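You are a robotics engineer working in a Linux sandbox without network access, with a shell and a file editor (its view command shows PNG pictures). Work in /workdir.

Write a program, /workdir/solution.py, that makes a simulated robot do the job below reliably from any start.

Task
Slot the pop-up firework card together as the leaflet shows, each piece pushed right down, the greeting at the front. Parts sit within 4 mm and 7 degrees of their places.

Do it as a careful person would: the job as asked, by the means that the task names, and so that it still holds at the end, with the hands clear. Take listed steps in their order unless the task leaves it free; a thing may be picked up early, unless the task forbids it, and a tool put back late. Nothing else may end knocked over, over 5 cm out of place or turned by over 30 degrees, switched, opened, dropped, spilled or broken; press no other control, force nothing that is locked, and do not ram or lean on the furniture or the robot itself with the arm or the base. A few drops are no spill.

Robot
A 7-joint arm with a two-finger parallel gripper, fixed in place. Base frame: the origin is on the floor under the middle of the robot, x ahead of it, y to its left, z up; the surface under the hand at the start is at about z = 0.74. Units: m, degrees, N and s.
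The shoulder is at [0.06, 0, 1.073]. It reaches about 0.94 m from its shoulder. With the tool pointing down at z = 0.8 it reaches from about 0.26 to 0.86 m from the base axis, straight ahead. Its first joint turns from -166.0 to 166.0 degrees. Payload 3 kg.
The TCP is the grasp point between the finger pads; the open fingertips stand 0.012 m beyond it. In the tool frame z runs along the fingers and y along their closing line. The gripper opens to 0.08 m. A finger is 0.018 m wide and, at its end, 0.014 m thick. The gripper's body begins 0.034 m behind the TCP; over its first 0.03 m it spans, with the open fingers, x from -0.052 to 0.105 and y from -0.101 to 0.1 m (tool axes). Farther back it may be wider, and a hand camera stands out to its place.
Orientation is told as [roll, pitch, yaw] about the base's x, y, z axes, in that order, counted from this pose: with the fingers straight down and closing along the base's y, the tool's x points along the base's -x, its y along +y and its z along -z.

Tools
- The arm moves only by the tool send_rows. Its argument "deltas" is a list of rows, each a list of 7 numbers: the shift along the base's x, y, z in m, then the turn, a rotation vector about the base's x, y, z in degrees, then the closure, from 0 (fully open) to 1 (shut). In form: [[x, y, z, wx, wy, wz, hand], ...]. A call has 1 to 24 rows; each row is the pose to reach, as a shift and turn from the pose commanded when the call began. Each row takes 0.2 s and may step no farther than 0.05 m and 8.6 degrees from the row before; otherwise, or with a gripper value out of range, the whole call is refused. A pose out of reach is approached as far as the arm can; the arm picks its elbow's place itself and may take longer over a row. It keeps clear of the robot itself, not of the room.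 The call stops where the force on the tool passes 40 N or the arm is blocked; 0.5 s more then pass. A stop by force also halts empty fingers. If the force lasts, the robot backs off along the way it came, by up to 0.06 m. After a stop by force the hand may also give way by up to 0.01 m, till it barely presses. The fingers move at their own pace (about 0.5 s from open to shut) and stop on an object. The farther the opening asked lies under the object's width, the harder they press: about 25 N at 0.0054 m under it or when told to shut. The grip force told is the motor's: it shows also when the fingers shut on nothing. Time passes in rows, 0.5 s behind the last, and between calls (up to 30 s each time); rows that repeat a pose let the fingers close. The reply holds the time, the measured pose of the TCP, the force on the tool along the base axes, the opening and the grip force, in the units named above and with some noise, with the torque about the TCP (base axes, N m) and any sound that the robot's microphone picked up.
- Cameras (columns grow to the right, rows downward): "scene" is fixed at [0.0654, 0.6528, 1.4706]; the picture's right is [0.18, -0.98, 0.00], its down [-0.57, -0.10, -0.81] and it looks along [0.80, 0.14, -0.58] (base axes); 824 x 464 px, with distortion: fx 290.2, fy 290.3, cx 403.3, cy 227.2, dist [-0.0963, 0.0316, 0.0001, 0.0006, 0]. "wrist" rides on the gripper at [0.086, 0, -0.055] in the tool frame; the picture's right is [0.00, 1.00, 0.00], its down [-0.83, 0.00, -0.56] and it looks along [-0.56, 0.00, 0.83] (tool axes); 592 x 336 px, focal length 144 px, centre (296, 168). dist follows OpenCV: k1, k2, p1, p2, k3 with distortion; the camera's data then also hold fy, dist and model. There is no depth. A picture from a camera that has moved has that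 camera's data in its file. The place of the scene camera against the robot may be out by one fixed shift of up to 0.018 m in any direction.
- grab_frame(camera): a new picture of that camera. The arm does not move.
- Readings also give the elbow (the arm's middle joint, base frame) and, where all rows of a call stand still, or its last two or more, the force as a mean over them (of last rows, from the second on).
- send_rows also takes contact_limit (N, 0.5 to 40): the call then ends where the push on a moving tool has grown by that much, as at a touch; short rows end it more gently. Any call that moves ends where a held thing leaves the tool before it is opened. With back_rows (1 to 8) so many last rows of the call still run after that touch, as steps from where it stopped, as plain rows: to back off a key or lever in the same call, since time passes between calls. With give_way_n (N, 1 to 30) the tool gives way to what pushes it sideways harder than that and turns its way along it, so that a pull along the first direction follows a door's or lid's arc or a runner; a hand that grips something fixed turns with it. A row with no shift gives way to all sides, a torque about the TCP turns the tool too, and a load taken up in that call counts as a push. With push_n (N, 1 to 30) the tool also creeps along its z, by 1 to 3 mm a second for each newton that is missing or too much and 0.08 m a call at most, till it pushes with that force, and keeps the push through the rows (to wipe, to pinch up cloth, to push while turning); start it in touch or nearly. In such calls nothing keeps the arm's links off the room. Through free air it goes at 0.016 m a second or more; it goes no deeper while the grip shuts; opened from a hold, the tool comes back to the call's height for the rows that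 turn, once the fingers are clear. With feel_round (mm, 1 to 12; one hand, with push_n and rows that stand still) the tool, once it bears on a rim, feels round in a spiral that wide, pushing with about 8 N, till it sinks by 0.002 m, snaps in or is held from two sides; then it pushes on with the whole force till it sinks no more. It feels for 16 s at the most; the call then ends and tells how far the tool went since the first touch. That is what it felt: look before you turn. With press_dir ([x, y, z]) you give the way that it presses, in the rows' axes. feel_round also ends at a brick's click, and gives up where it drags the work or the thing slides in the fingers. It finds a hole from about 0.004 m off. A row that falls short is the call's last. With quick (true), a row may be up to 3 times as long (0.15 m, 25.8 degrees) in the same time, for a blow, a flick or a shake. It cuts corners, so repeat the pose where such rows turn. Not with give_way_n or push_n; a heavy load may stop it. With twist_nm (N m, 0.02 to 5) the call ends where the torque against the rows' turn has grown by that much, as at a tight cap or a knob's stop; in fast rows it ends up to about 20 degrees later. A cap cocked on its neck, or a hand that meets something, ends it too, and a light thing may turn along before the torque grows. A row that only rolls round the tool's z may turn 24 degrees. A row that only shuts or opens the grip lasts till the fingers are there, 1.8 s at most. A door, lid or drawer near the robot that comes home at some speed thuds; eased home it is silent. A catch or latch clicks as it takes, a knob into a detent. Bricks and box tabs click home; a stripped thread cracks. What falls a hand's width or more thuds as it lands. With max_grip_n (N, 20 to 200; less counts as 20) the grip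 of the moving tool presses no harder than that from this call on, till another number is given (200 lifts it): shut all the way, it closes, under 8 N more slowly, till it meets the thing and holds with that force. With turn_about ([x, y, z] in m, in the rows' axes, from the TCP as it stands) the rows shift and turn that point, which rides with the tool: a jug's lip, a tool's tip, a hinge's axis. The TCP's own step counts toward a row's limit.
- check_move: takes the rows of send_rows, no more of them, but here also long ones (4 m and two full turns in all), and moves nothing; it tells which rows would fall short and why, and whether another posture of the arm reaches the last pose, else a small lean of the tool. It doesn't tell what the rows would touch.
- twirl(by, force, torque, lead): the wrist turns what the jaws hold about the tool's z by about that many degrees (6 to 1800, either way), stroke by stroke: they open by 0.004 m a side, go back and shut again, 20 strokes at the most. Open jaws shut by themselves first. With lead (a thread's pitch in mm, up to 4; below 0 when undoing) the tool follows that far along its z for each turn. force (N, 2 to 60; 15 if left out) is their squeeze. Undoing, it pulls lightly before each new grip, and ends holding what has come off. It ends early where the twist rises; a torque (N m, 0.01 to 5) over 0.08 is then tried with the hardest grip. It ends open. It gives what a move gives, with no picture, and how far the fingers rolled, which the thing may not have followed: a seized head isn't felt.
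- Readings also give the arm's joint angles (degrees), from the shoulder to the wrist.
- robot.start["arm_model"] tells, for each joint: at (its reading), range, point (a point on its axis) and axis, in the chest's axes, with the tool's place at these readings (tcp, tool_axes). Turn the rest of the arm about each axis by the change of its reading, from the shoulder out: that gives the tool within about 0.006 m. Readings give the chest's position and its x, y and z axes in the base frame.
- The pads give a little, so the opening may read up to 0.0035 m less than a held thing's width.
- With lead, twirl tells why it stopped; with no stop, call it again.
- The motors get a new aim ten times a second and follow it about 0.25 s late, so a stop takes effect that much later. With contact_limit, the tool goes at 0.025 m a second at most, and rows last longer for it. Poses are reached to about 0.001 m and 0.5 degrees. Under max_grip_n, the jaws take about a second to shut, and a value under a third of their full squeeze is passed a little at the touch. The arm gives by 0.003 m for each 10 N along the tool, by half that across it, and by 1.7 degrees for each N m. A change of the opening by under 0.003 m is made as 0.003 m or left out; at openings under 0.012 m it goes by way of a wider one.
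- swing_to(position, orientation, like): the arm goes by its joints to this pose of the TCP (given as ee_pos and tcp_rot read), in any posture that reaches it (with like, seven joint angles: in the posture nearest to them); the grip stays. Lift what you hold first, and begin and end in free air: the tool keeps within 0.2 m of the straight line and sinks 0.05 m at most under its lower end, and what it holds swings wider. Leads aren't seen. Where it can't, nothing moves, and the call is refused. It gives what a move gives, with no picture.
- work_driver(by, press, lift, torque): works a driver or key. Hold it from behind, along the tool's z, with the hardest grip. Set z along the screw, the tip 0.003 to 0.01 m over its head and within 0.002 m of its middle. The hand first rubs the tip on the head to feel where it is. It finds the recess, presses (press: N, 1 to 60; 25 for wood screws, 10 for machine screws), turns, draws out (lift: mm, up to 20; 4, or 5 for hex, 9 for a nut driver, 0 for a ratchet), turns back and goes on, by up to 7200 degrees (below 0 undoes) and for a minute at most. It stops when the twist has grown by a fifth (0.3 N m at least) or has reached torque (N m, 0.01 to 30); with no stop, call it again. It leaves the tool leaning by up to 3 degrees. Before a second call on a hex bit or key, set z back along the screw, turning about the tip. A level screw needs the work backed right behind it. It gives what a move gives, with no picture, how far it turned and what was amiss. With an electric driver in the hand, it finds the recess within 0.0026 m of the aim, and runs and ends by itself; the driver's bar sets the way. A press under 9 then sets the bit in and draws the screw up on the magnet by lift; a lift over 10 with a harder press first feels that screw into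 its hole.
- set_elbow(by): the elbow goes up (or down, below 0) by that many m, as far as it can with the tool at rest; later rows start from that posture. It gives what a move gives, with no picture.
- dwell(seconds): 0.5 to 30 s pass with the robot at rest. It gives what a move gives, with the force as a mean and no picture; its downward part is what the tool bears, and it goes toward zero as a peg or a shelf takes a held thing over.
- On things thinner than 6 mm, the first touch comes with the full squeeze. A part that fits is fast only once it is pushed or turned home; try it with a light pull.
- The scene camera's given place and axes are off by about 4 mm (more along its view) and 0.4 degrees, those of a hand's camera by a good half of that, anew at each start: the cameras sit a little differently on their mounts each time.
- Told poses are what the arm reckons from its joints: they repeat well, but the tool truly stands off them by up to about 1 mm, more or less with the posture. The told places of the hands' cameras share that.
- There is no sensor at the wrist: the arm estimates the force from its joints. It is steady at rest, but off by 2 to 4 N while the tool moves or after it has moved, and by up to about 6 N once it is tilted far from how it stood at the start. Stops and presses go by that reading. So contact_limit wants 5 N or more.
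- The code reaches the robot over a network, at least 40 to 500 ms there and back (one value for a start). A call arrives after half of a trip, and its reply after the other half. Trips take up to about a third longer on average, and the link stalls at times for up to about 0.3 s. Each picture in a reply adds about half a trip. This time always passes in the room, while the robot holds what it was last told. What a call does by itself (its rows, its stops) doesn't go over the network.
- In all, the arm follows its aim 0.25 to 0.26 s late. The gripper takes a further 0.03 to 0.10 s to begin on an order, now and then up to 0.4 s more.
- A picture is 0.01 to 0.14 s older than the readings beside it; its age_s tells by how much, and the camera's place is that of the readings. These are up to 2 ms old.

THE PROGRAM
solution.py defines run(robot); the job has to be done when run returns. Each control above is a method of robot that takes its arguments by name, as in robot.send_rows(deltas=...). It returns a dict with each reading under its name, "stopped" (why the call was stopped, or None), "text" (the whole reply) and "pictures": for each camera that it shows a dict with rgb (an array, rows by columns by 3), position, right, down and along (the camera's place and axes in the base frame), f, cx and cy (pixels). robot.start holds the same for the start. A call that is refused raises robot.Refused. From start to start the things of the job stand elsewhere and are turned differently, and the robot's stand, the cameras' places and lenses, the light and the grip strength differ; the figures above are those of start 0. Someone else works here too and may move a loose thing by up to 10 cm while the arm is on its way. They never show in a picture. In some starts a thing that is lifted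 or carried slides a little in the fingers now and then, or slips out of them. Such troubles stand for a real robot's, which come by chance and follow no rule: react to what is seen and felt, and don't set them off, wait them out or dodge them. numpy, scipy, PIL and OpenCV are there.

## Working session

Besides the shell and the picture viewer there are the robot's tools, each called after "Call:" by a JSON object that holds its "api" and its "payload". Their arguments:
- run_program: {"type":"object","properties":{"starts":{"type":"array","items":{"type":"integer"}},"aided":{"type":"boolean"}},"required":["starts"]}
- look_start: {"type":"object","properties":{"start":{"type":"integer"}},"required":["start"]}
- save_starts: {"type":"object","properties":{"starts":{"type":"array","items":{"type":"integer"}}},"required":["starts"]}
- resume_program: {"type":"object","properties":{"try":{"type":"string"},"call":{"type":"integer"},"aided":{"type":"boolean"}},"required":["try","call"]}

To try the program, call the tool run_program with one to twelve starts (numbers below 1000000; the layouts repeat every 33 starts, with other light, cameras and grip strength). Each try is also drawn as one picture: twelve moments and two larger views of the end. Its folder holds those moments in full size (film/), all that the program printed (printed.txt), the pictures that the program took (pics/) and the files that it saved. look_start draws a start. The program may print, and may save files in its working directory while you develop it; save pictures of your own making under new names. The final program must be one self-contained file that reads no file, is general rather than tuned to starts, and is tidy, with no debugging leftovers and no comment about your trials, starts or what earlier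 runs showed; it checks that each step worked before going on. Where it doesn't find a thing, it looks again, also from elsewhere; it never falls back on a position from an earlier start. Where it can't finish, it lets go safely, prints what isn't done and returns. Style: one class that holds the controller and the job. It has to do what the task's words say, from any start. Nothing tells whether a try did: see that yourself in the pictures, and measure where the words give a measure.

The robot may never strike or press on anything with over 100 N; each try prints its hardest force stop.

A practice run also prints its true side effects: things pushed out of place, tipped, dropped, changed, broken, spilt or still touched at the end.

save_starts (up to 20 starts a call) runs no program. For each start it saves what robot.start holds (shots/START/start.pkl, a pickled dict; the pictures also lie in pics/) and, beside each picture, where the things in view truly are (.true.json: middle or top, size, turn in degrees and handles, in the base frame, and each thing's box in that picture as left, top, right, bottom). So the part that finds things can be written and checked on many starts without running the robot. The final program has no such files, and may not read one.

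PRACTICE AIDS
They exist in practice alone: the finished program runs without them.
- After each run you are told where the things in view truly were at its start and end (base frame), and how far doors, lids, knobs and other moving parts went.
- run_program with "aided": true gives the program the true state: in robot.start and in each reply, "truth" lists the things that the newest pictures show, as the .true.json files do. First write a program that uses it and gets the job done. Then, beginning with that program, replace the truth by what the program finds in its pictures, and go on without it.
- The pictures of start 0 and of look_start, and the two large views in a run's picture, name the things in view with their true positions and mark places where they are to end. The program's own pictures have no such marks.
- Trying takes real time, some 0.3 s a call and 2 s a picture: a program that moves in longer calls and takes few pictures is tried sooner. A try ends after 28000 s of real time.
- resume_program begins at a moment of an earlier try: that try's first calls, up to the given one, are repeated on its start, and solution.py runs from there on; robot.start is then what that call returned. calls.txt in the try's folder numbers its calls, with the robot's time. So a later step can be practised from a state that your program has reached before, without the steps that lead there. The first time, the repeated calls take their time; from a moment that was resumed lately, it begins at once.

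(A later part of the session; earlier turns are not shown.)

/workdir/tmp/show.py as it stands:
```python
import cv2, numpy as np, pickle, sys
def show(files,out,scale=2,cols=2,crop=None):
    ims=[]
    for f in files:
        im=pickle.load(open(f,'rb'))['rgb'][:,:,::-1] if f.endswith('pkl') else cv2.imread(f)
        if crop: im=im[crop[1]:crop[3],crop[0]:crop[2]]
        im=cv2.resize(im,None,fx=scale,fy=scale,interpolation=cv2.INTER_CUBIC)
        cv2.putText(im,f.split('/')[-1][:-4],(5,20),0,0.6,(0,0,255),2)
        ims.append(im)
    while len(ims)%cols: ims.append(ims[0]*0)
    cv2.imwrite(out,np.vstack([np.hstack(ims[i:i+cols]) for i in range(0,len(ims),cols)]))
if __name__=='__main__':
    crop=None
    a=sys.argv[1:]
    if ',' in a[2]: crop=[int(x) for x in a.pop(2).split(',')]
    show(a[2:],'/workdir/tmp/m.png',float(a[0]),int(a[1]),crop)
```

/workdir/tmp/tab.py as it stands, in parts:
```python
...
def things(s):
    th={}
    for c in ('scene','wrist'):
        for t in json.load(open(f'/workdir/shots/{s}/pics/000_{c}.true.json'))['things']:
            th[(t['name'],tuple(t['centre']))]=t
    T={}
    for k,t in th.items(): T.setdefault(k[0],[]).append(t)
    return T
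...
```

View /workdir/tmp/m1.png

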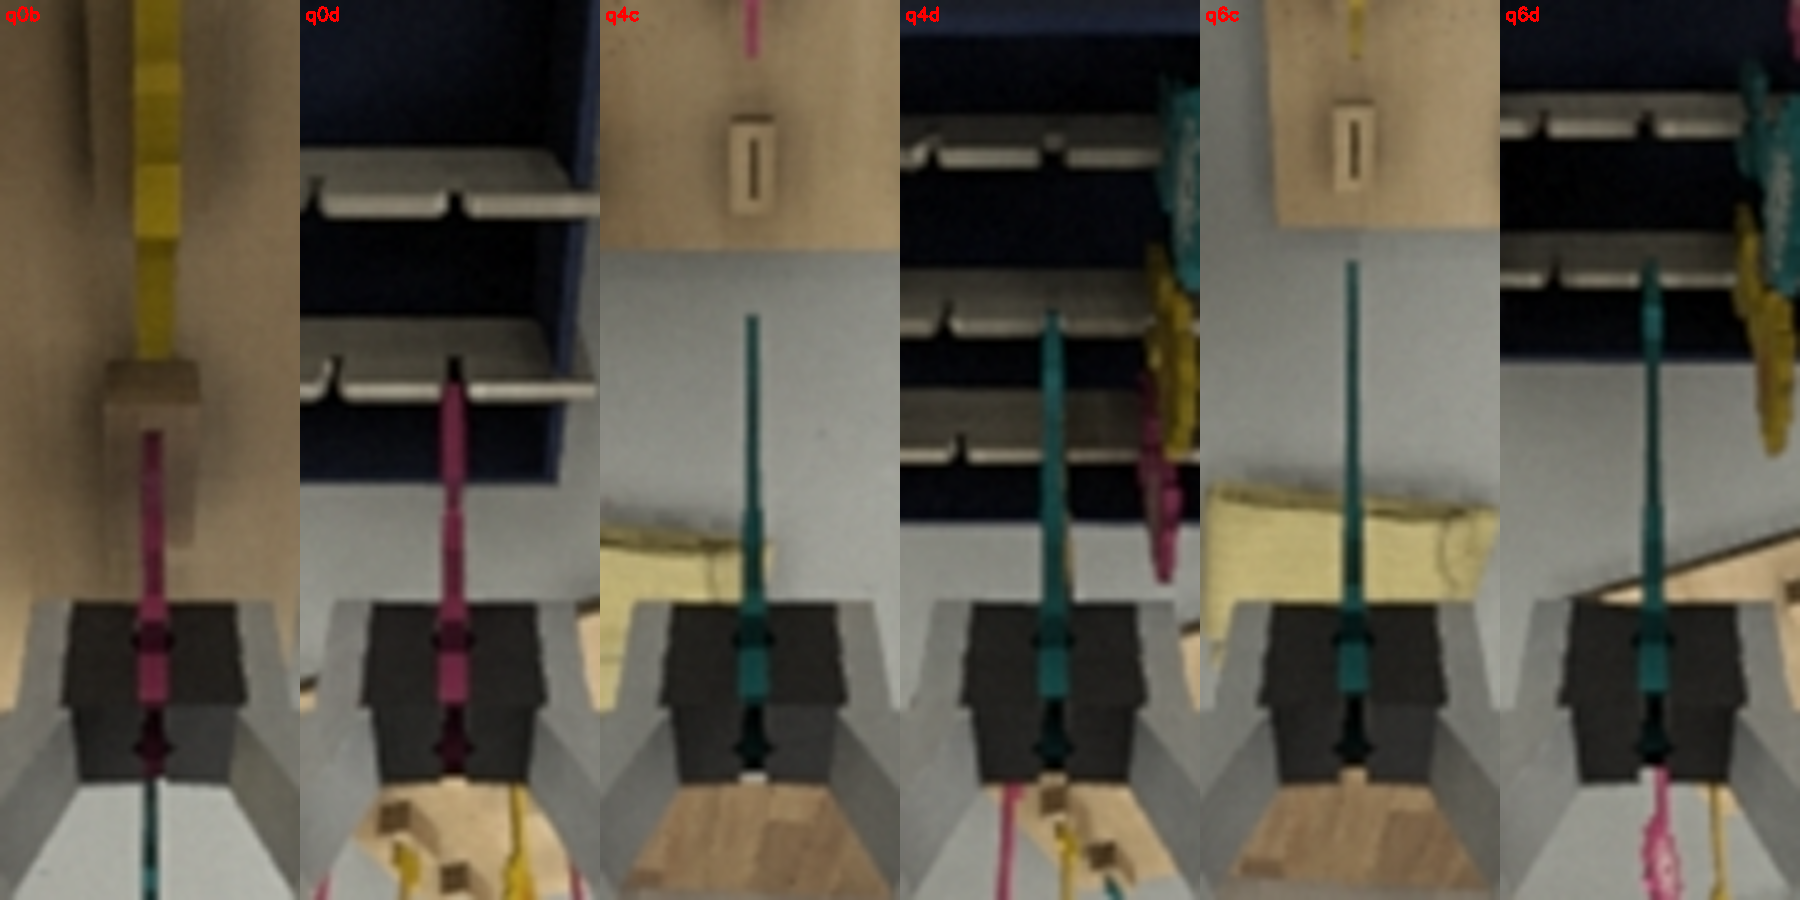

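View /workdir/tmp/m.png

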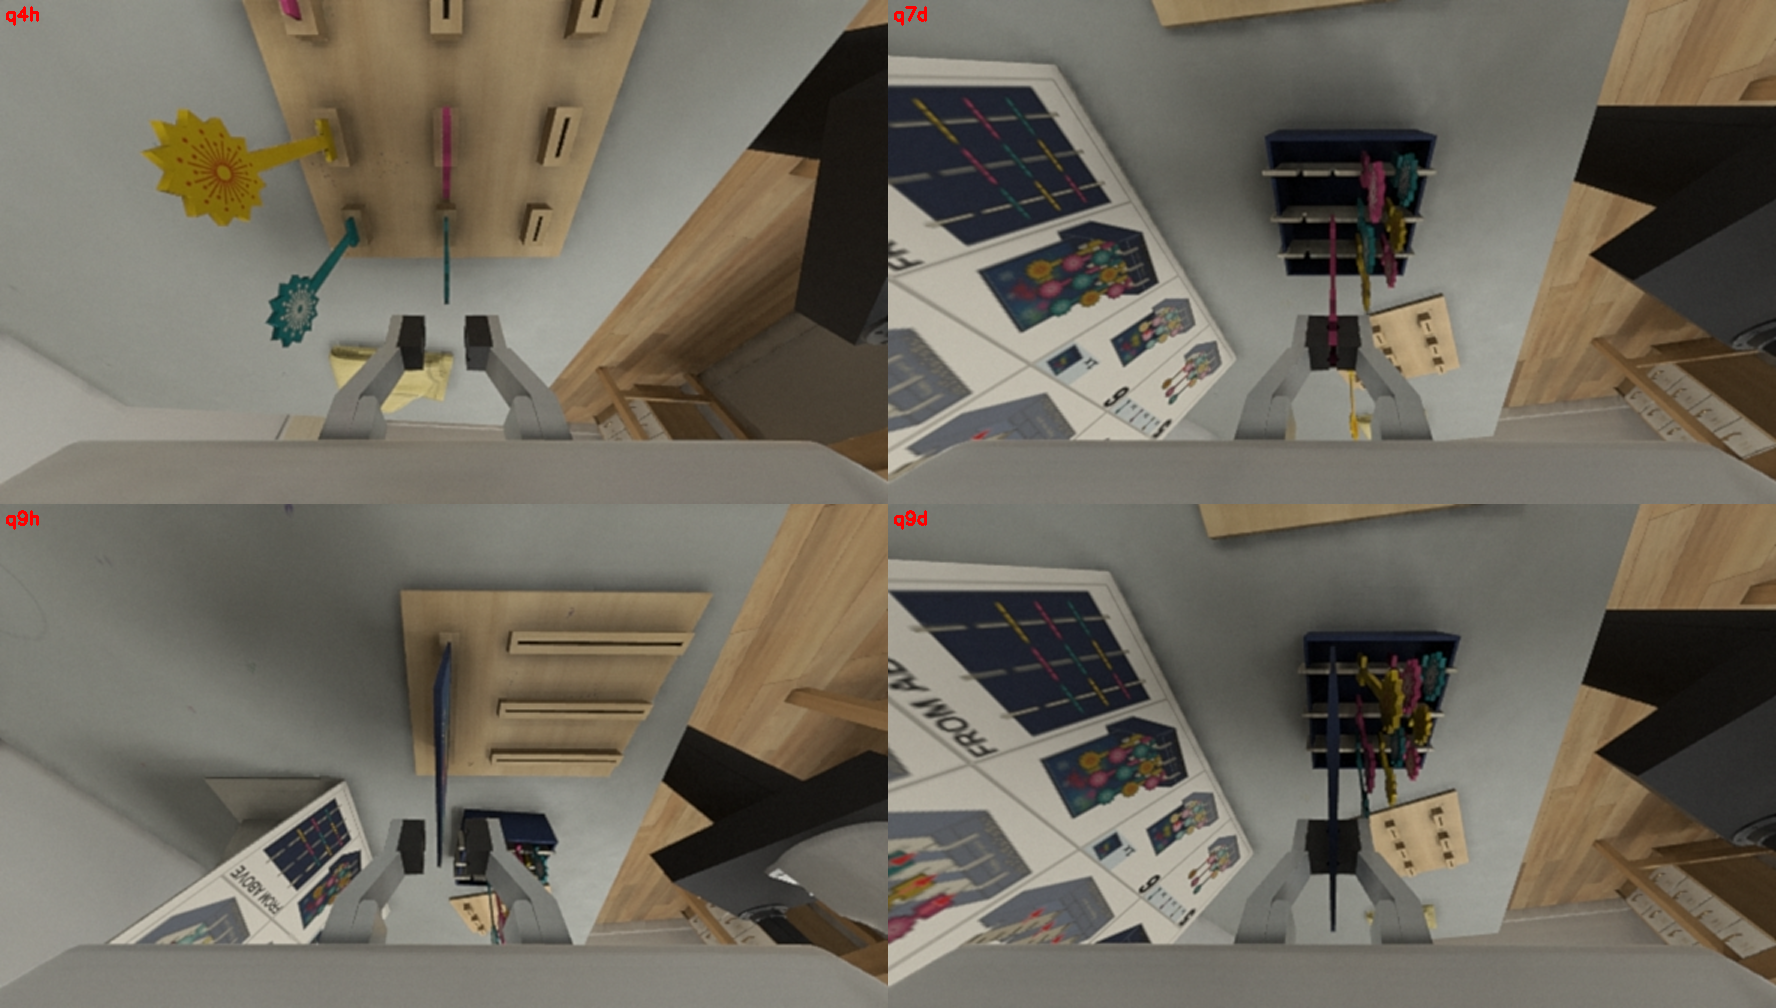

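```bash
cd /workdir; cat > tmp/tab2.py <<'E'
import sys; sys.path.insert(0,'tmp')
from tab import *
def d(a): return np.array([np.cos(np.radians(a)),np.sin(np.radians(a))])
def rectd(p,c,yaw,h):
    q=np.abs([(p-c)@d(yaw),(p-c)@d(yaw+90)])-h; return np.linalg.norm(np.maximum(q,0))
S=np.array([0.06,0])
for s in range(33):
    T=things(s); b=T['pop-up card base'][0]; B=np.array(b['centre'][:2])
    k=T['night sky backdrop'][0]; K=np.array(k['centre'][:2]); ky=k['yaw']
    L=T['pop-up card leaflet'][0]
    C=np.mean([t['centre'][:2] for t in T['medium firework cut-out']],0); cy=T['medium firework cut-out'][0]['yaw']
    R=K-d(ky+90)*0.0825
    loc=lambda p:'(%4.0f,%4.0f)'%((p-B)@d(ky)*1e3,(p-B)@d(ky+90)*1e3)
    near=lambda n:min((np.array(t['centre'][:2]) for t in T[n]),key=lambda p:np.linalg.norm(p-B))
    az=np.degrees(np.arctan2(*(B-S)[::-1]))
    print(f"{s:2d} az{az:4.0f} r{np.linalg.norm(B-S):.2f} n{ky+90:4.0f} leaf{L['yaw']+90:4.0f} cut{cy+90:4.0f} by{(b['yaw']-ky+180)%360-180:5.0f} tall{loc(near('tall firework cut-out'))} med{loc(near('medium firework cut-out'))} bd{loc(K)} leaf{loc(np.array(L['centre'][:2]))} dB {rectd(B,C,cy,[.105,.11]):.3f} dR {rectd(B,R,ky,[.095,.125]):.3f} dL {rectd(B,np.array(L['centre'][:2]),L['yaw'],[.21,.0965]):.3f} K{np.linalg.norm(K-S):.2f} Kaz{np.degrees(np.arctan2(*(K-S)[::-1])):4.0f} Caz{np.degrees(np.arctan2(*(C-S)[::-1])):4.0f} Cr{np.linalg.norm(C-S):.2f}")
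E
python3 tmp/tab2.py
```

```text
Traceback (most recent call last):
  File "/workdir/tmp/tab2.py", line 10, in <module>
    L=T['pop-up card leaflet'][0]
      ~^^^^^^^^^^^^^^^^^^^^^^^
KeyError: 'pop-up card leaflet'
```

```bash
cd /workdir; python3 tmp/show.py 0.53 6 $(for s in $(seq 0 35); do echo shots/$s/pics/000_wrist.png; done)
```

```text
(no output)
```

View /workdir/tmp/m.png

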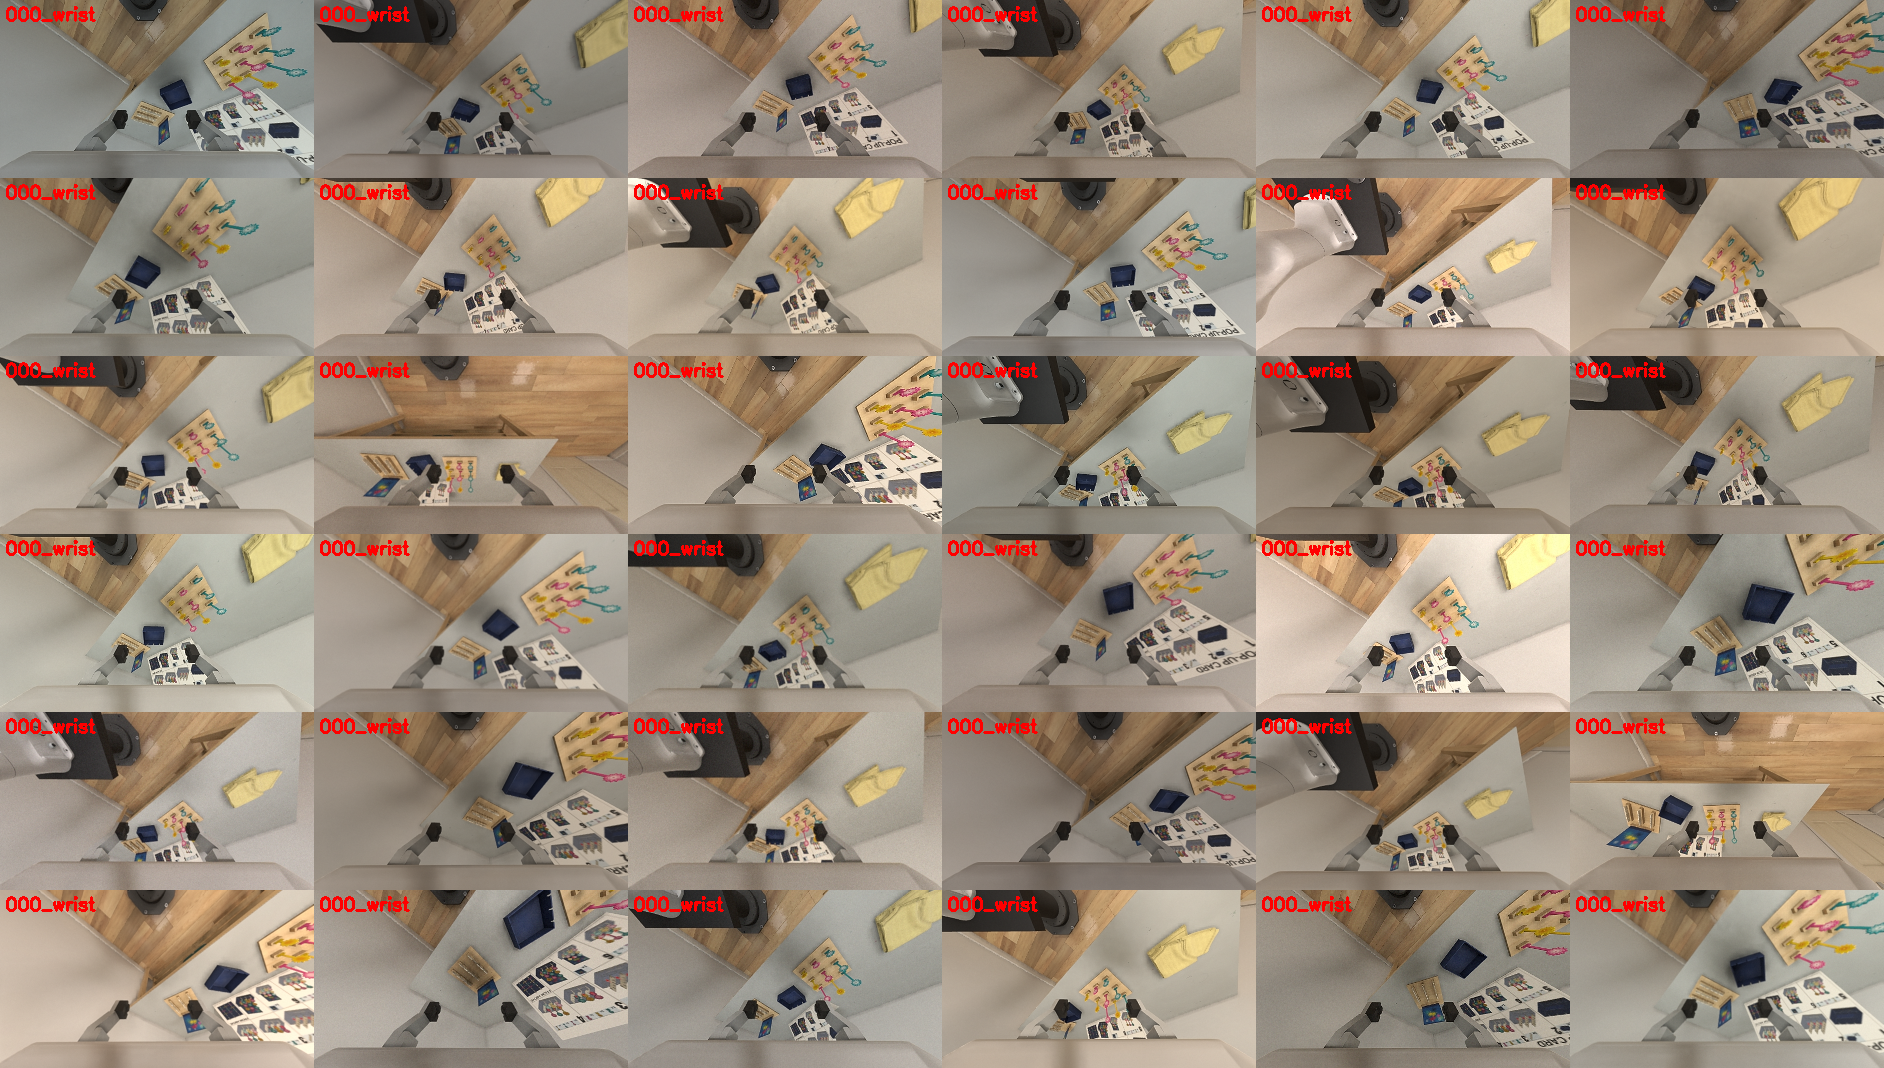

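```bash
cd /workdir; sed -i "s/L=T\['pop-up card leaflet'\]\[0\]/L=T.get('pop-up card leaflet',[dict(centre=[9,9],yaw=-90)])[0]/" tmp/tab2.py; python3 tmp/tab2.py; cat tmp/ortho.py
```

```text
 0 az  22 r0.61 n  61 leaf   0 cut  45 by   58 tall(-188, 189) med(-209, 115) bd( 238,  64) leaf(3068,11729) dB 0.194 dR 0.143 dL 11.906 K0.83 Kaz  12 Caz  50 Cr0.62
 1 az  38 r0.57 n  21 leaf   0 cut  45 by  -48 tall(-249,  29) med(-218, -41) bd( 211, 263) leaf(-5036,11024) dB 0.177 dR 0.129 dL 11.902 K0.81 Kaz  18 Caz  64 Cr0.65
 2 az  37 r0.62 n  55 leaf   0 cut  47 by  143 tall(-164, 116) med(-175,  40) bd( 251,  43) leaf(1974,11910) dB 0.139 dR 0.156 dL 11.855 K0.77 Kaz  20 Caz  60 Cr0.64
 3 az  43 r0.65 n  13 leaf   0 cut  50 by  115 tall(-173, -47) med(-128,-109) bd( 233, 215) leaf(-6429,10174) dB 0.128 dR 0.139 dL 11.818 K0.78 Kaz  20 Caz  64 Cr0.66
 4 az  34 r0.66 n  47 leaf   0 cut  49 by   30 tall(-160, 116) med(-157,  39) bd( 281,  90) leaf( 252,12041) dB 0.117 dR 0.186 dL 11.826 K0.85 Kaz  16 Caz  53 Cr0.68
 5 az  29 r0.73 n  23 leaf   0 cut  53 by -123 tall(-212, -28) med(-174, -95) bd( 247, 166) leaf(-4716,11017) dB 0.159 dR 0.152 dL 11.766 K0.91 Kaz  12 Caz  50 Cr0.68
 6 az  30 r0.59 n  33 leaf  33 cut  52 by -157 tall(-247,  31) med(-223, -42) bd( 236, 139) leaf( -79, 316) dB 0.185 dR 0.141 dL 0.219 K0.78 Kaz  13 Caz  59 Cr0.59
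 7 az  28 r0.68 n  52 leaf   0 cut  44 by  120 tall(-242,  85) med(-252,  10) bd( 210,  16) leaf(1222,11975) dB 0.212 dR 0.115 dL 11.819 K0.80 Kaz  14 Caz  55 Cr0.64
 8 az  49 r0.55 n  59 leaf   0 cut  50 by   48 tall(-201, 104) med(-214,  28) bd( 229,   9) leaf(2931,11773) dB 0.177 dR 0.134 dL 11.916 K0.64 Kaz  29 Caz  76 Cr0.61
 9 az  30 r0.60 n  31 leaf   0 cut  52 by  159 tall(-251,  64) med(-223,  -7) bd( 213, 208) leaf(-3125,11699) dB 0.172 dR 0.118 dL 11.891 K0.84 Kaz  15 Caz  56 Cr0.63
10 az  44 r0.60 n  43 leaf   0 cut  46 by  -80 tall(-158, 143) med(-154,  67) bd( 316, 181) leaf(-471,12076) dB 0.111 dR 0.221 dL 11.868 K0.84 Kaz  22 Caz  62 Cr0.70
11 az  25 r0.61 n  33 leaf   0 cut  48 by  -71 tall(-220,  36) med(-201, -39) bd( 235, 121) leaf(-2760,11797) dB 0.165 dR 0.140 dL 11.898 K0.79 Kaz   9 Caz  52 Cr0.58
12 az  34 r0.59 n  56 leaf   0 cut  45 by -141 tall(-176, 156) med(-190,  80) bd( 255,  78) leaf(2160,11917) dB 0.163 dR 0.160 dL 11.894 K0.78 Kaz  19 Caz  59 Cr0.64
13 az  -4 r0.65 n  -6 leaf   0 cut   0 by  106 tall(-173, 113) med(-164,  36) bd( 262, 157) leaf(-9866,7296) dB 0.120 dR 0.167 dL 12.050 K0.85 Kaz -23 Caz  14 Cr0.73
14 az  23 r0.71 n  47 leaf   0 cut  44 by  -70 tall(-252,  50) med(-256, -26) bd( 214,  70) leaf( 117,12030) dB 0.215 dR 0.119 dL 11.813 K0.87 Kaz  12 Caz  50 Cr0.63
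15 az  28 r0.58 n  48 leaf   0 cut  43 by  122 tall(-191, 152) med(-197,  75) bd( 231, 145) leaf( 419,12122) dB 0.164 dR 0.136 dL 11.912 K0.82 Kaz  16 Caz  54 Cr0.63
16 az  37 r0.65 n  45 leaf   0 cut  45 by   82 tall(-182,  49) med(-182, -28) bd( 256,  88) leaf(-133,12041) dB 0.143 dR 0.161 dL 11.824 K0.81 Kaz  20 Caz  59 Cr0.64
17 az  41 r0.55 n  63 leaf   0 cut  52 by  179 tall(-143, 210) med(-157, 134) bd( 290,  72) leaf(3676,11568) dB 0.141 dR 0.195 dL 11.921 K0.76 Kaz  23 Caz  65 Cr0.66
18 az  35 r0.71 n  48 leaf   0 cut  45 by  130 tall(-226,  61) med(-230, -15) bd( 231,  42) leaf( 464,11983) dB 0.190 dR 0.136 dL 11.774 K0.83 Kaz  20 Caz  60 Cr0.69
19 az  31 r0.59 n  52 leaf   0 cut  45 by  -87 tall(-173, 152) med(-182,  76) bd( 290, 108) leaf(1293,12046) dB 0.151 dR 0.195 dL 11.897 K0.83 Kaz  15 Caz  55 Cr0.64
20 az  34 r0.66 n  22 leaf   0 cut  43 by    6 tall(-194, -27) med(-166, -99) bd( 267, 186) leaf(-4858,11014) dB 0.152 dR 0.172 dL 11.820 K0.84 Kaz  13 Caz  57 Cr0.64
21 az  49 r0.51 n  60 leaf   0 cut  48 by  -44 tall(-121, 180) med(-137, 105) bd( 313,  82) leaf(3149,11762) dB 0.116 dR 0.218 dL 11.960 K0.71 Kaz  25 Caz  70 Cr0.63
22 az  28 r0.67 n  43 leaf   0 cut  44 by -120 tall(-241,  57) med(-239, -20) bd( 226,  86) leaf(-656,12027) dB 0.201 dR 0.131 dL 11.827 K0.84 Kaz  15 Caz  55 Cr0.64
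23 az  36 r0.59 n  31 leaf   0 cut  44 by  139 tall(-189,  18) med(-172, -57) bd( 275, 165) leaf(-3063,11705) dB 0.141 dR 0.180 dL 11.882 K0.79 Kaz  14 Caz  60 Cr0.59
24 az  35 r0.62 n  23 leaf   0 cut  48 by   79 tall(-228,  59) med(-196, -11) bd( 200, 250) leaf(-4662,11141) dB 0.143 dR 0.113 dL 11.860 K0.86 Kaz  18 Caz  57 Cr0.68
25 az  35 r0.54 n  60 leaf   0 cut  44 by  107 tall(-142, 157) med(-164,  83) bd( 261,  86) leaf(3014,11775) dB 0.141 dR 0.166 dL 11.937 K0.76 Kaz  20 Caz  60 Cr0.59
26 az  31 r0.63 n  46 leaf   0 cut  45 by  129 tall(-193,  90) med(-195,  13) bd( 219, 125) leaf(  15,12080) dB 0.156 dR 0.124 dL 11.862 K0.82 Kaz  18 Caz  55 Cr0.63
27 az  38 r0.64 n  49 leaf   0 cut  45 by  -58 tall(-170,  71) med(-175,  -6) bd( 243,  69) leaf( 716,12029) dB 0.135 dR 0.148 dL 11.833 K0.79 Kaz  21 Caz  59 Cr0.64
28 az  34 r0.67 n  46 leaf   0 cut  44 by -114 tall(-178,  98) med(-181,  21) bd( 262,  80) leaf(  43,12026) dB 0.143 dR 0.167 dL 11.809 K0.84 Kaz  18 Caz  55 Cr0.69
29 az -17 r0.60 n -29 leaf   0 cut   3 by  -99 tall(-252,  46) med(-211, -20) bd( 179, 280) leaf(-12080,2864) dB 0.150 dR 0.111 dL 12.195 K0.87 Kaz -33 Caz   7 Cr0.66
30 az  39 r0.65 n  35 leaf   0 cut  47 by  -46 tall(-233,  68) med(-217,  -7) bd( 258, 179) leaf(-2204,11841) dB 0.175 dR 0.163 dL 11.827 K0.85 Kaz  20 Caz  62 Cr0.70
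31 az  50 r0.55 n  46 leaf   0 cut  47 by  -99 tall(-159, 109) med(-158,  32) bd( 306, 109) leaf( 219,12136) dB 0.119 dR 0.211 dL 11.922 K0.71 Kaz  24 Caz  71 Cr0.64
32 az  44 r0.66 n  41 leaf   0 cut  48 by -180 tall(-181,  37) med(-171, -40) bd( 300,  62) leaf(-895,11993) dB 0.136 dR 0.205 dL 11.809 K0.77 Kaz  21 Caz  65 Cr0.67
import cv2, numpy as np, pickle, sys
sys.path.insert(0,'tmp'); from tab import things
ims=[]
res=0.004
X,Y=np.meshgrid(np.arange(1.2,0.15,-res),np.arange(0.9,-0.3,-res),indexing='ij')
for s in range(33):
    d=pickle.load(open(f'shots/{s}/start.pkl','rb')); p=d['pictures']['scene']
    c,sn=(1,0) if s not in (13,29) else (np.cos(-0.7),np.sin(-0.7))
    P=np.stack([c*X-sn*Y,sn*X+c*Y,0*X+0.74],-1)-p['position']
    z=P@p['along']; x=P@p['right']/z; y=P@p['down']/z; r=x*x+y*y; k=1+p['dist'][0]*r+p['dist'][1]*r*r
    u=p['f']*x*k+p['cx']; v=p['fy']*y*k+p['cy']; u[z<0.05]=-1
    im=cv2.remap(p['rgb'][:,:,::-1].copy(),u.astype('f'),v.astype('f'),cv2.INTER_LINEAR)
    cv2.putText(im,str(s),(5,25),0,0.8,(0,0,255),2)
    ims.append(im)
ims+=[ims[0]*0]*3
cv2.imwrite('tmp/m.png',np.vstack([np.hstack(ims[i*6:i*6+6]) for i in range(6)]))
```

```bash
cd /workdir; python3 tmp/ortho.py
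```

```text
(no output)
```

View /workdir/tmp/m.png

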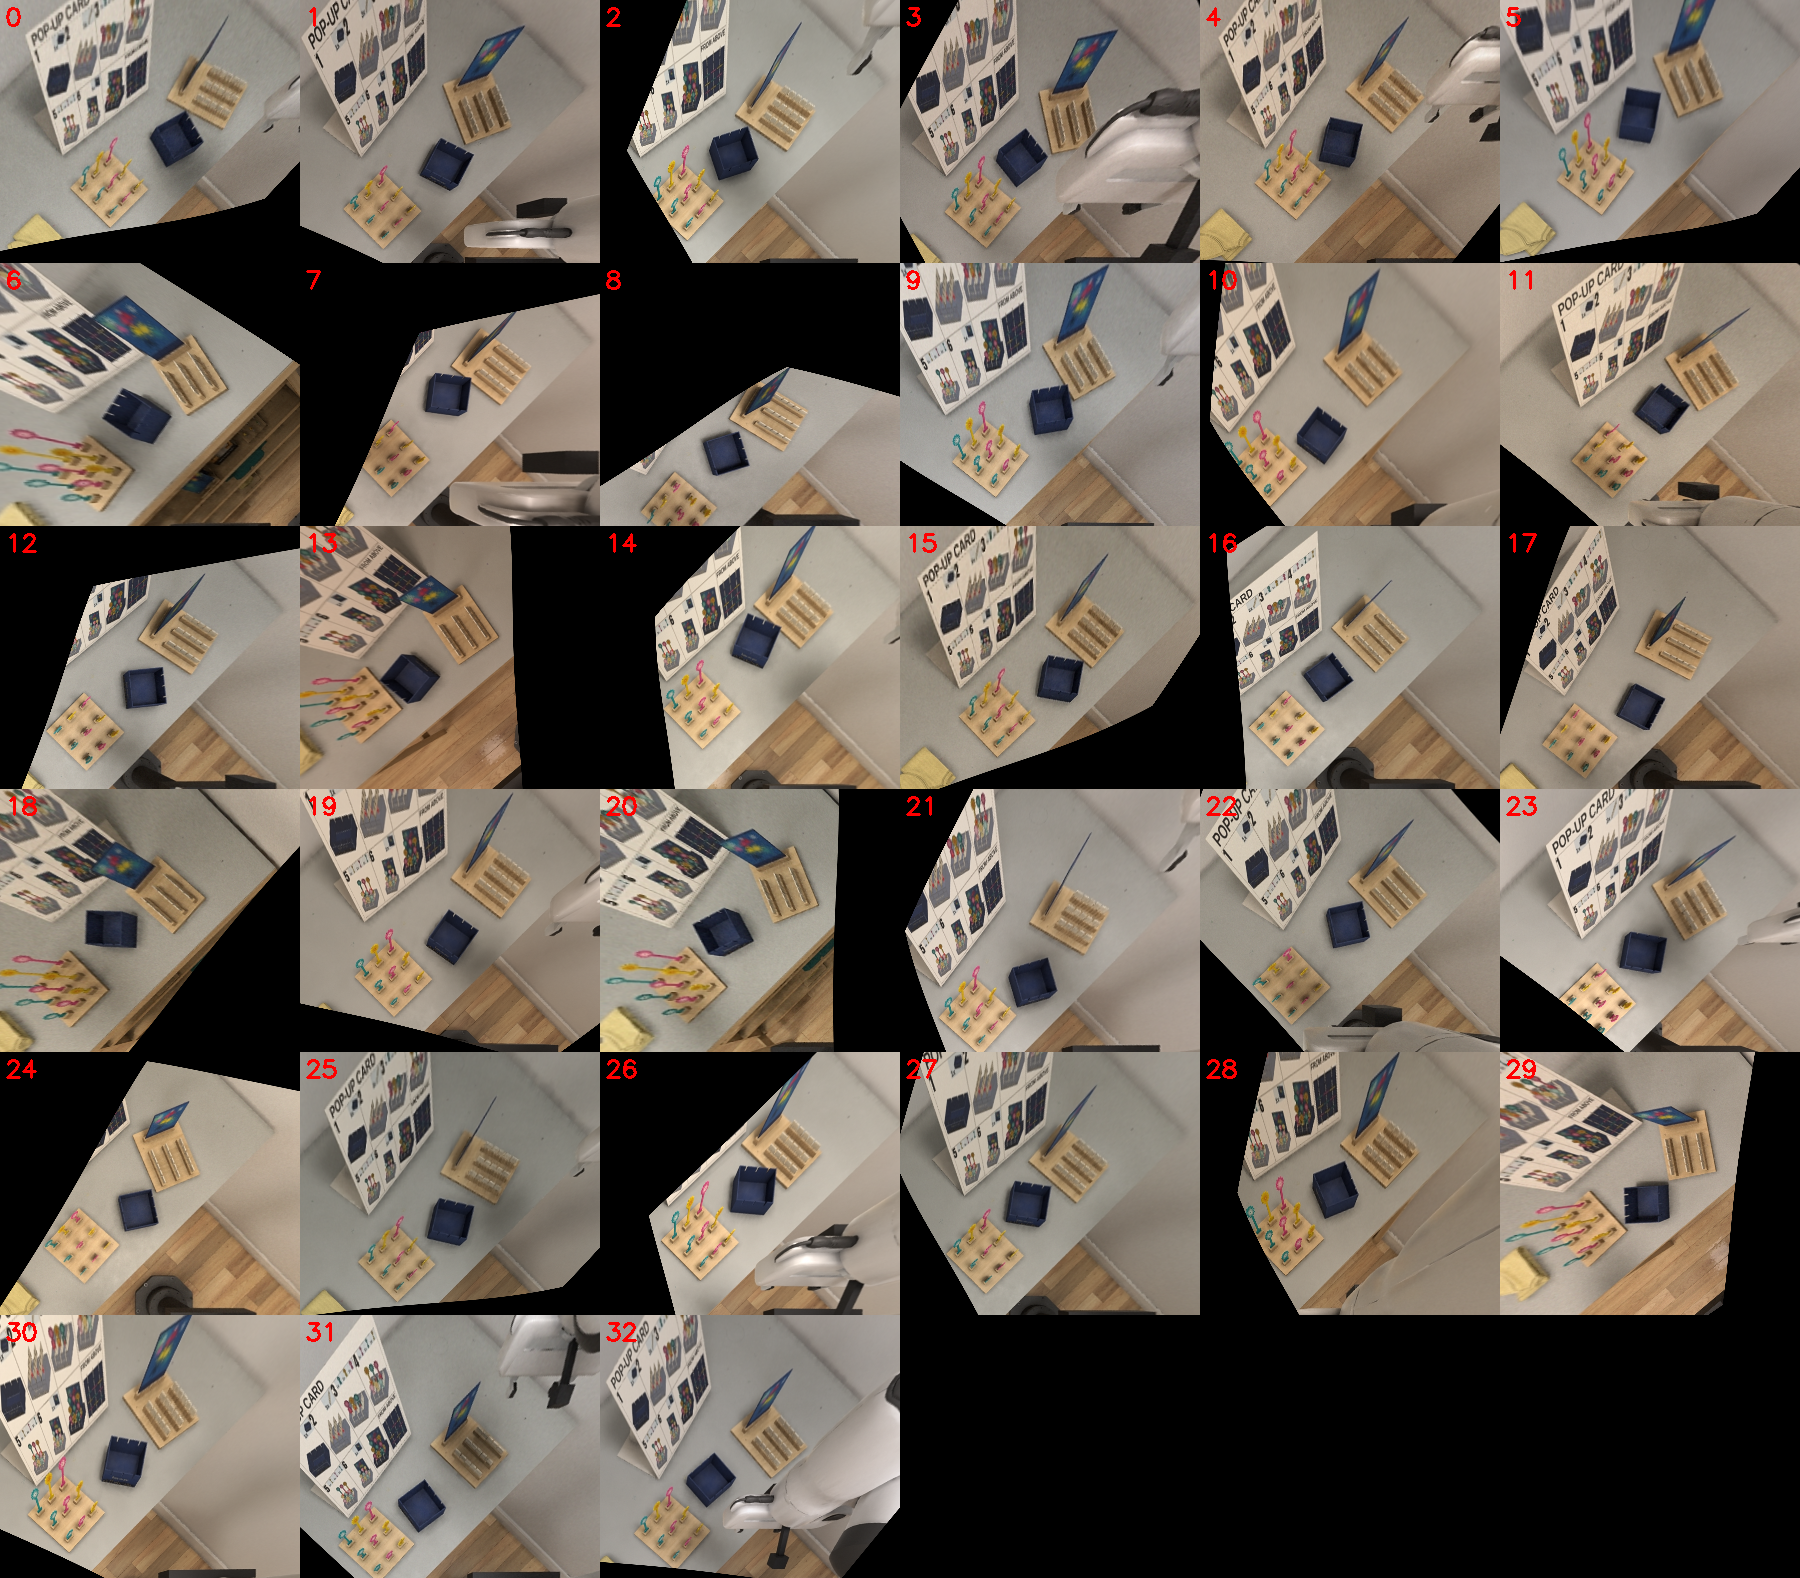

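```bash
cd /workdir; cat > tmp/vis.py <<'E'
import itertools
from types import SimpleNamespace as Record

import cv2
import numpy as np
from scipy.spatial import cKDTree
from scipy.spatial.transform import Rotation

MM = 1e-3
UP = np.array([0.0, 0.0, 1.0])
TABLE = 0.74


def heading(yaw):
    return np.array([np.cos(np.radians(yaw)), np.sin(np.radians(yaw)), 0.0])


def wrap(angle, period=360):
    return (angle + period / 2) % period - period / 2


def to_world(pose, points):
    """Points of a thing's own frame in the base frame; a pose is x, y, yaw."""
    axes = np.array([heading(pose[2]), heading(pose[2] + 90), UP])
    return np.asarray(points, float) @ axes + [pose[0], pose[1], TABLE]


def to_local(pose, points):
    axes = np.array([heading(pose[2]), heading(pose[2] + 90), UP])
    return (np.asarray(points, float) - [pose[0], pose[1], TABLE]) @ axes.T


def box(x, y, length, width, low, high):
    """The two corners, in m, of a box whose middle, size and heights are in mm."""
    return np.array([[x - length / 2, y - width / 2, low], [x + length / 2, y + width / 2, high]]) * MM


def edge_points(boxes, spacing=3 * MM):
    """Points along the edges of boxes: place, direction, and the way out of the box."""
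    found = []
    for corners, axis, (i, j) in itertools.product(boxes, range(3), np.ndindex(2, 2)):
        a, b = (axis + 1) % 3, (axis + 2) % 3
        low, high = corners[0, axis] + 2 * MM, corners[1, axis] - 2 * MM
        for t in np.linspace(low, high, int(max(high - low, 0) / spacing + 0.99)):
            row = np.zeros((3, 3))
            row[0, [axis, a, b]] = t, corners[i, a], corners[j, b]
            row[1, axis] = 1
            row[2, [a, b]] = 2 * i - 1, 2 * j - 1
            found.append(row)
    return np.array(found)


def blocked(starts, ends, boxes):
    """Which of the straight lines from starts to ends pass through one of the boxes."""
    boxes, starts = np.asarray(boxes), np.asarray(starts)
    step = ends - starts
    step = np.where(np.abs(step) < 1e-9, 1e-9, step)
    t = (boxes[None] - starts[:, None, None]) / step[:, None, None]
    enter, leave = t.min(2).max(2), t.max(2).min(2)
    return ((leave > np.maximum(enter, 0)) & (enter < 1)).any(1)


def sample(image, pixels):
    pixels = np.asarray(pixels, np.float32)
    flat = pixels.reshape(len(pixels), -1, 2)
    values = cv2.remap(image, flat, None, cv2.INTER_CUBIC, borderMode=cv2.BORDER_REPLICATE)
    return values.reshape(pixels.shape[:-1] + image.shape[2:])


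def make_view(picture, gap):
    rgb = picture["rgb"].astype(np.float32)
    rgb = rgb / np.median(rgb[:210].reshape(-1, 3), 0).mean()
    tones = cv2.GaussianBlur(cv2.cvtColor(rgb, cv2.COLOR_RGB2YCrCb) * np.float32([1, 1.5, 1.5]), (0, 0), 0.6)
    return Record(rgb=rgb, slopes=np.gradient(tones, axis=(1, 0)), gap=gap, f=picture["f"],
                  centre=np.array([picture["cx"], picture["cy"]]) - 0.5,
                  place=np.array(picture["position"], float),
                  axes=np.array([picture["right"], picture["down"], picture["along"]], float))


def camera(view, mount):
    axes = Rotation.from_rotvec(mount[3:], degrees=True).as_matrix().T @ view.axes
    return view.place + mount[:3] @ view.axes, axes


def project(view, mount, points):
    place, axes = camera(view, mount)
    local = (points - place) @ axes.T
    return view.centre + view.f * local[..., :2] / np.maximum(local[..., 2:], 1e-3)


def in_sight(view, pixels):
    u, v = np.moveaxis(pixels - view.centre, -1, 0)
    inner = view.gap * 0.5 * 1150
    finger = (v > 36) & (np.abs(u) > inner * 0.9 - 8) & (np.abs(u) < inner * 1.25 + 28 + np.maximum(v - 65, 0) * 1.2)
    return (np.abs(u) < view.centre[0] - 5) & (v > 5 - view.centre[1]) & (v < 118) & ~finger


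def visible_edges(view, mount, pose, shape, others=()):
    """The edge points of a shape that this view shows clear of their neighbours."""
    place, along, out = np.moveaxis(shape.edges, 1, 0)
    eye = camera(view, mount)[0]
    near = to_local(pose, eye)
    lifted = place + 0.3 * MM * out * np.where(place[:, 2:] < 1e-6, [1, 1, -1], 1)
    pixels = project(view, mount, to_world(pose, place))
    keep = in_sight(view, pixels) & ~blocked(lifted, near, shape.boxes)
    for other_pose, boxes in others:
        keep &= ~blocked(to_local(other_pose, to_world(pose, lifted)), to_local(other_pose, eye), boxes)
    facing = ((near - place) * out > 0).sum(1)
    keep &= (facing == 1) | ((facing == 2) & shape.creases)
    place, along, out, pixels, facing = place[keep], along[keep], out[keep], pixels[keep], facing[keep]
    tangent = project(view, mount, to_world(pose, place + MM * along)) - pixels
    length = np.linalg.norm(tangent, axis=1)
    normal = tangent[:, ::-1] * [1, -1] / np.maximum(length, 1e-9)[:, None]
    outward = project(view, mount, to_world(pose, place + 0.1 * MM * out)) - pixels
    normal *= np.where((outward * normal).sum(1) < 0, -1, 1)[:, None]
    keep = length > 0.1
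    if shape.creases and len(pixels):
        i, j = cKDTree(pixels).query_pairs(3.5, output_type="ndarray").T
        apart = np.abs(((pixels[i] - pixels[j]) * normal[i]).sum(1))
        close = (np.abs((normal[i] * normal[j]).sum(1)) > 0.9) & (apart > 0.3) & (apart < 2.5)
        keep[i[close]] = keep[j[close]] = False
    return place[keep], pixels[keep], normal[keep], facing[keep] == 1


def find_edges(view, pixels, normal, reach):
    """For each point the offset along its normal to the best step in the picture, and that step's height."""
    steps = np.arange(-reach, reach + 0.01, 0.25)
    line = pixels[:, None] + steps[:, None] * normal[:, None]
    slope = sum(sample(view.slopes[k], line) * normal[:, None, k:k + 1] for k in (0, 1))
    height = np.linalg.norm(slope, axis=2)
    peak = (height[:, 1:-1] >= height[:, :-2]) & (height[:, 1:-1] > height[:, 2:])
    best = np.argmax(peak * height[:, 1:-1] * np.exp(-(steps[1:-1] / reach) ** 2), 1)
    rows = np.arange(len(best))
    a, b, c = (height[rows, best + k] for k in range(3))
    offset = steps[best + 1] + 0.125 * np.clip((a - c) / np.minimum(a - 2 * b + c, -1e-9), -1, 1)
    return offset, b * peak[rows, best]


def fit(shape, pose, views, mount, others=(), reaches=(6, 4, 2.5, 1.5, 1.5), calibrate=False, log=None):
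    """Moves a shape until its edges lie on those of the pictures; gives pose, mount and the share of edges found."""
    x = np.r_[pose, 0.0, mount]
    free = 10 if calibrate else 4
    scale = np.array([MM, MM, 0.3, 0.1, MM, MM, MM, 0.2, 0.2, 0.2])
    prior = np.array([0.01, 0.01, 0.01, 0.3, 0.3, 0.3, 0.3, 0.5, 0.5, 0.5])[:free]
    share = 0.0
    for reach in reaches:
        matches = []
        for view in views:
            place, pixels, normal, outline = visible_edges(view, x[4:], x[:3], shape, others)
            if len(place):
                offset, height = find_edges(view, pixels, normal, reach)
                matches.append((view, place, pixels + offset[:, None] * normal, normal, outline, height))
        if sum(len(m[1]) for m in matches) < 30:
            return x[:3], x[4:], 0.0

        def misses(x):
            return np.concatenate([((project(view, x[4:], to_world(x[:3], place)) - seen) * normal).sum(1)
                                   + x[3] * outline for view, place, seen, normal, outline, _ in matches])

        height = np.concatenate([m[5] for m in matches])
        trust = height ** 2 / (height ** 2 + 0.06 ** 2)
        slopes = np.array([misses(x + step) - misses(x) for step in np.diag(scale)[:free]]).T
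        for _ in range(4):
            miss = misses(x)
            weight = trust / (1 + (miss / (0.2 * reach)) ** 2) ** 2
            pull = np.r_[0, 0, 0, x[3:free] / scale[3:free]]
            normal_matrix = slopes.T @ (slopes * weight[:, None]) + np.diag(prior ** 2)
            x[:free] -= scale[:free] * np.linalg.solve(normal_matrix, slopes.T @ (weight * miss) + prior ** 2 * pull)
        share = float(np.mean((np.abs(misses(x)) < 0.7) & (height > 0.02)))
    if log is not None: log.update(matches=matches, miss=misses(x), x=x, weight=weight)
    return x[:3], x[4:], share


def shape_of(boxes, extra=(), creases=True):
    return Record(boxes=list(boxes) + list(extra), edges=edge_points(boxes), creases=creases)
E
cat > tmp/t1.py <<'E'
import sys; sys.path.insert(0,'tmp')
from vis import *
import pickle,glob
def load(f):
    p=pickle.load(open(f,'rb')); v=make_view(p,p['gap']); v.p=p; v.name=f; return v
def draw(log,k=0,scale=4,out=None,pad=15):
    n=0
    for i,m in enumerate(log['matches']):
        if i==k: break
        n+=len(m[1])
    view,place,seen,normal,outline,h=log['matches'][k]; miss=log['miss'][n:n+len(place)]
    im=cv2.resize(np.clip(view.rgb[:,:,::-1]*150,0,255).astype('u1'),None,fx=scale,fy=scale,interpolation=cv2.INTER_CUBIC)
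    px=project(view,log['x'][4:],to_world(log['x'][:3],place))
    for p,e,hh in zip(px,miss,h):
        c=(255,0,0) if hh<0.02 else (0,255,0) if abs(e)<0.3 else (0,255,255) if abs(e)<0.7 else (0,0,255)
        cv2.circle(im,tuple(((p+.5)*scale*16-8).astype(int)),20,c,-1,cv2.LINE_AA,4)
    lo=np.maximum(px.min(0)-pad,0).astype(int)*scale; hi=(px.max(0)+pad).astype(int)*scale
    return im[lo[1]:hi[1],lo[0]:hi[0]]
def tile(ims,cols,out='tmp/m.png'):
    H=max(i.shape[0] for i in ims); W=max(i.shape[1] for i in ims)
    ims=[np.pad(i,((0,H-i.shape[0]),(0,W-i.shape[1]),(0,0))) for i in ims]
    while len(ims)%cols: ims.append(ims[0]*0)
    cv2.imwrite(out,np.vstack([np.hstack(ims[i:i+cols]) for i in range(0,len(ims),cols)]))
if __name__=='__main__':
    BASE=shape_of([box(0,0,133,125,0,50)],creases=False)
    vs=[load(f) for f in sorted(glob.glob('runs/005_start6/[bsc]*.pkl'))]
    for v in vs:
        t=[t for t in v.p['truth'] if 'base' in t['name']]
        log={}
        if t:
            t=t[0]; pose,m,sh=fit(BASE,[*t['centre'][:2],t['yaw']],[v],np.zeros(6),log=log)
            print(v.name,v.p['ee'],v.p['rot'],v.gap,t['centre'],t['yaw'],pose.round(4),round(sh,2),log['x'][3].round(2) if log else '')
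E
python3 tmp/t1.py
```

```text
runs/005_start6/b0.pkl [0.6011, 0.3456, 0.98] [0.0, 23.9, 56.0] 0.08 [0.57, 0.3, 0.765] 146.0 [  0.5682   0.2994 145.5635] 0.96 -0.15
runs/005_start6/b1.pkl [0.6016, 0.3464, 0.8401] [0.1, 24.1, 56.0] 0.08 [0.57, 0.3, 0.765] 146.0 [  0.5687   0.2974 145.5145] 0.85 -0.18
runs/005_start6/b2.pkl [0.6013, 0.3466, 0.805] [0.1, 24.1, 56.0] 0.08 [0.57, 0.3, 0.765] 146.0 [  0.5711   0.3002 145.7248] 0.91 0.48
runs/005_start6/b3.pkl [0.5514, 0.2717, 0.8201] [-0.1, 0.1, 56.2] 0.08 [0.57, 0.3, 0.765] 146.0 [  0.5701   0.2989 145.7996] 0.67 0.16
runs/005_start6/b4.pkl [0.5335, 0.2467, 0.784] [-0.1, 0.2, 56.2] 0.08 [0.562, 0.288, 0.765] 146.0 [  0.5623   0.2876 146.026 ] 0.69 -0.01
runs/005_start6/b5.pkl [0.5299, 0.2401, 0.7864] [-0.1, -15.9, 56.0] 0.08 [0.558, 0.281, 0.765] 146.0 [  0.5582   0.2794 145.7587] 0.58 0.03
runs/005_start6/b6.pkl [0.5625, 0.2885, 0.9109] [-0.1, 0.0, 55.8] 0.08 [0.558, 0.28, 0.765] 146.0 [  0.5555   0.2794 145.8557] 0.98 0.23
runs/005_start6/b7.pkl [0.5422, 0.3192, 0.8209] [0.1, -0.1, -34.1] 0.08 [0.558, 0.28, 0.765] 146.0 [  0.557    0.2817 145.7754] 0.71 0.08
runs/005_start6/b7a.pkl [0.5416, 0.319, 0.9108] [0.1, -0.1, -34.1] 0.08 [0.558, 0.28, 0.765] 146.0 [  0.5563   0.2817 145.8225] 0.95 0.11
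runs/005_start6/b7b.pkl [0.5892, 0.3278, 0.9107] [0.2, 0.1, -124.1] 0.08 [0.558, 0.28, 0.765] 146.0 [  0.5584   0.2809 145.8401] 1.0 0.14
runs/005_start6/b8.pkl [0.5892, 0.3286, 0.8206] [0.2, 0.1, -124.1] 0.08 [0.558, 0.28, 0.765] 146.0 [  0.5591   0.2813 147.6203] 0.59 0.02
runs/005_start6/b9.pkl [0.6059, 0.3536, 0.7856] [0.2, 0.1, -124.1] 0.08 [0.558, 0.28, 0.765] 146.0 [  0.5572   0.2789 145.7621] 1.0 -0.0
runs/005_start6/b9a.pkl [0.6056, 0.3535, 0.9605] [0.2, 0.1, -124.1] 0.08 [0.558, 0.28, 0.765] 146.0 [  0.5589   0.2811 145.9323] 1.0 -0.13
runs/005_start6/c0.pkl [0.3532, 0.4929, 0.997] [0.1, 0.0, 51.9] 0.08 [0.558, 0.28, 0.765] 146.0 [  0.5563   0.2779 145.9479] 0.99 -0.15
runs/005_start6/c1.pkl [0.3228, 0.4536, 0.8968] [0.1, 0.0, 51.9] 0.08 [0.558, 0.28, 0.765] 146.0 [  0.5581   0.2775 145.8116] 0.98 0.01
runs/005_start6/c2.pkl [0.31, 0.4378, 0.8368] [0.2, 0.0, 51.9] 0.08 [0.558, 0.28, 0.765] 146.0 [  0.5589   0.2772 145.8846] 0.94 0.15
runs/005_start6/c3.pkl [0.2994, 0.4237, 0.8028] [0.1, -15.9, 52.0] 0.08 [0.558, 0.28, 0.765] 146.0 [  0.5602   0.2781 145.9182] 0.97 -0.1
runs/005_start6/s0.pkl [0.6998, 0.1309, 0.9587] [0.1, 0.1, -56.9] 0.08 [0.558, 0.28, 0.765] 146.0 [  0.5578   0.2836 144.4611] 0.77 0.01
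runs/005_start6/s1.pkl [0.7186, 0.1033, 0.8499] [0.0, 13.8, -57.1] 0.08 [0.558, 0.28, 0.765] 146.0 [  0.558   0.28  146.   ] 0.0 
runs/005_start6/s2.pkl [0.6886, 0.1481, 0.8087] [-0.1, -0.2, -57.1] 0.08 [0.558, 0.28, 0.765] 146.0 [  0.5564   0.2796 146.3172] 0.3 -0.0
runs/005_start6/s3.pkl [0.6996, 0.1309, 0.959] [-0.1, -0.1, -57.2] 0.08 [0.558, 0.28, 0.765] 146.0 [  0.5622   0.2843 141.3525] 0.67 0.0
runs/005_start6/s4.pkl [0.7099, 0.1813, 0.9082] [-0.1, 0.2, 32.7] 0.08 [0.558, 0.28, 0.765] 146.0 [  0.5542   0.2815 145.7647] 0.78 0.38
runs/005_start6/s5.pkl [0.7525, 0.1381, 0.8838] [-0.1, 0.2, 32.7] 0.08 [0.558, 0.28, 0.765] 146.0 [  0.5602   0.2799 145.5964] 0.56 -0.0
runs/005_start6/s6.pkl [0.7688, 0.1483, 0.821] [0.0, -10.8, 33.1] 0.08 [0.558, 0.28, 0.765] 146.0 [  0.5582   0.2808 145.0814] 0.39 -0.0
runs/005_start6/s7.pkl [0.7197, 0.116, 1.0137] [0.0, -0.2, 32.9] 0.08 [0.558, 0.28, 0.765] 146.0 [  0.5537   0.282  145.9799] 0.97 0.12
```

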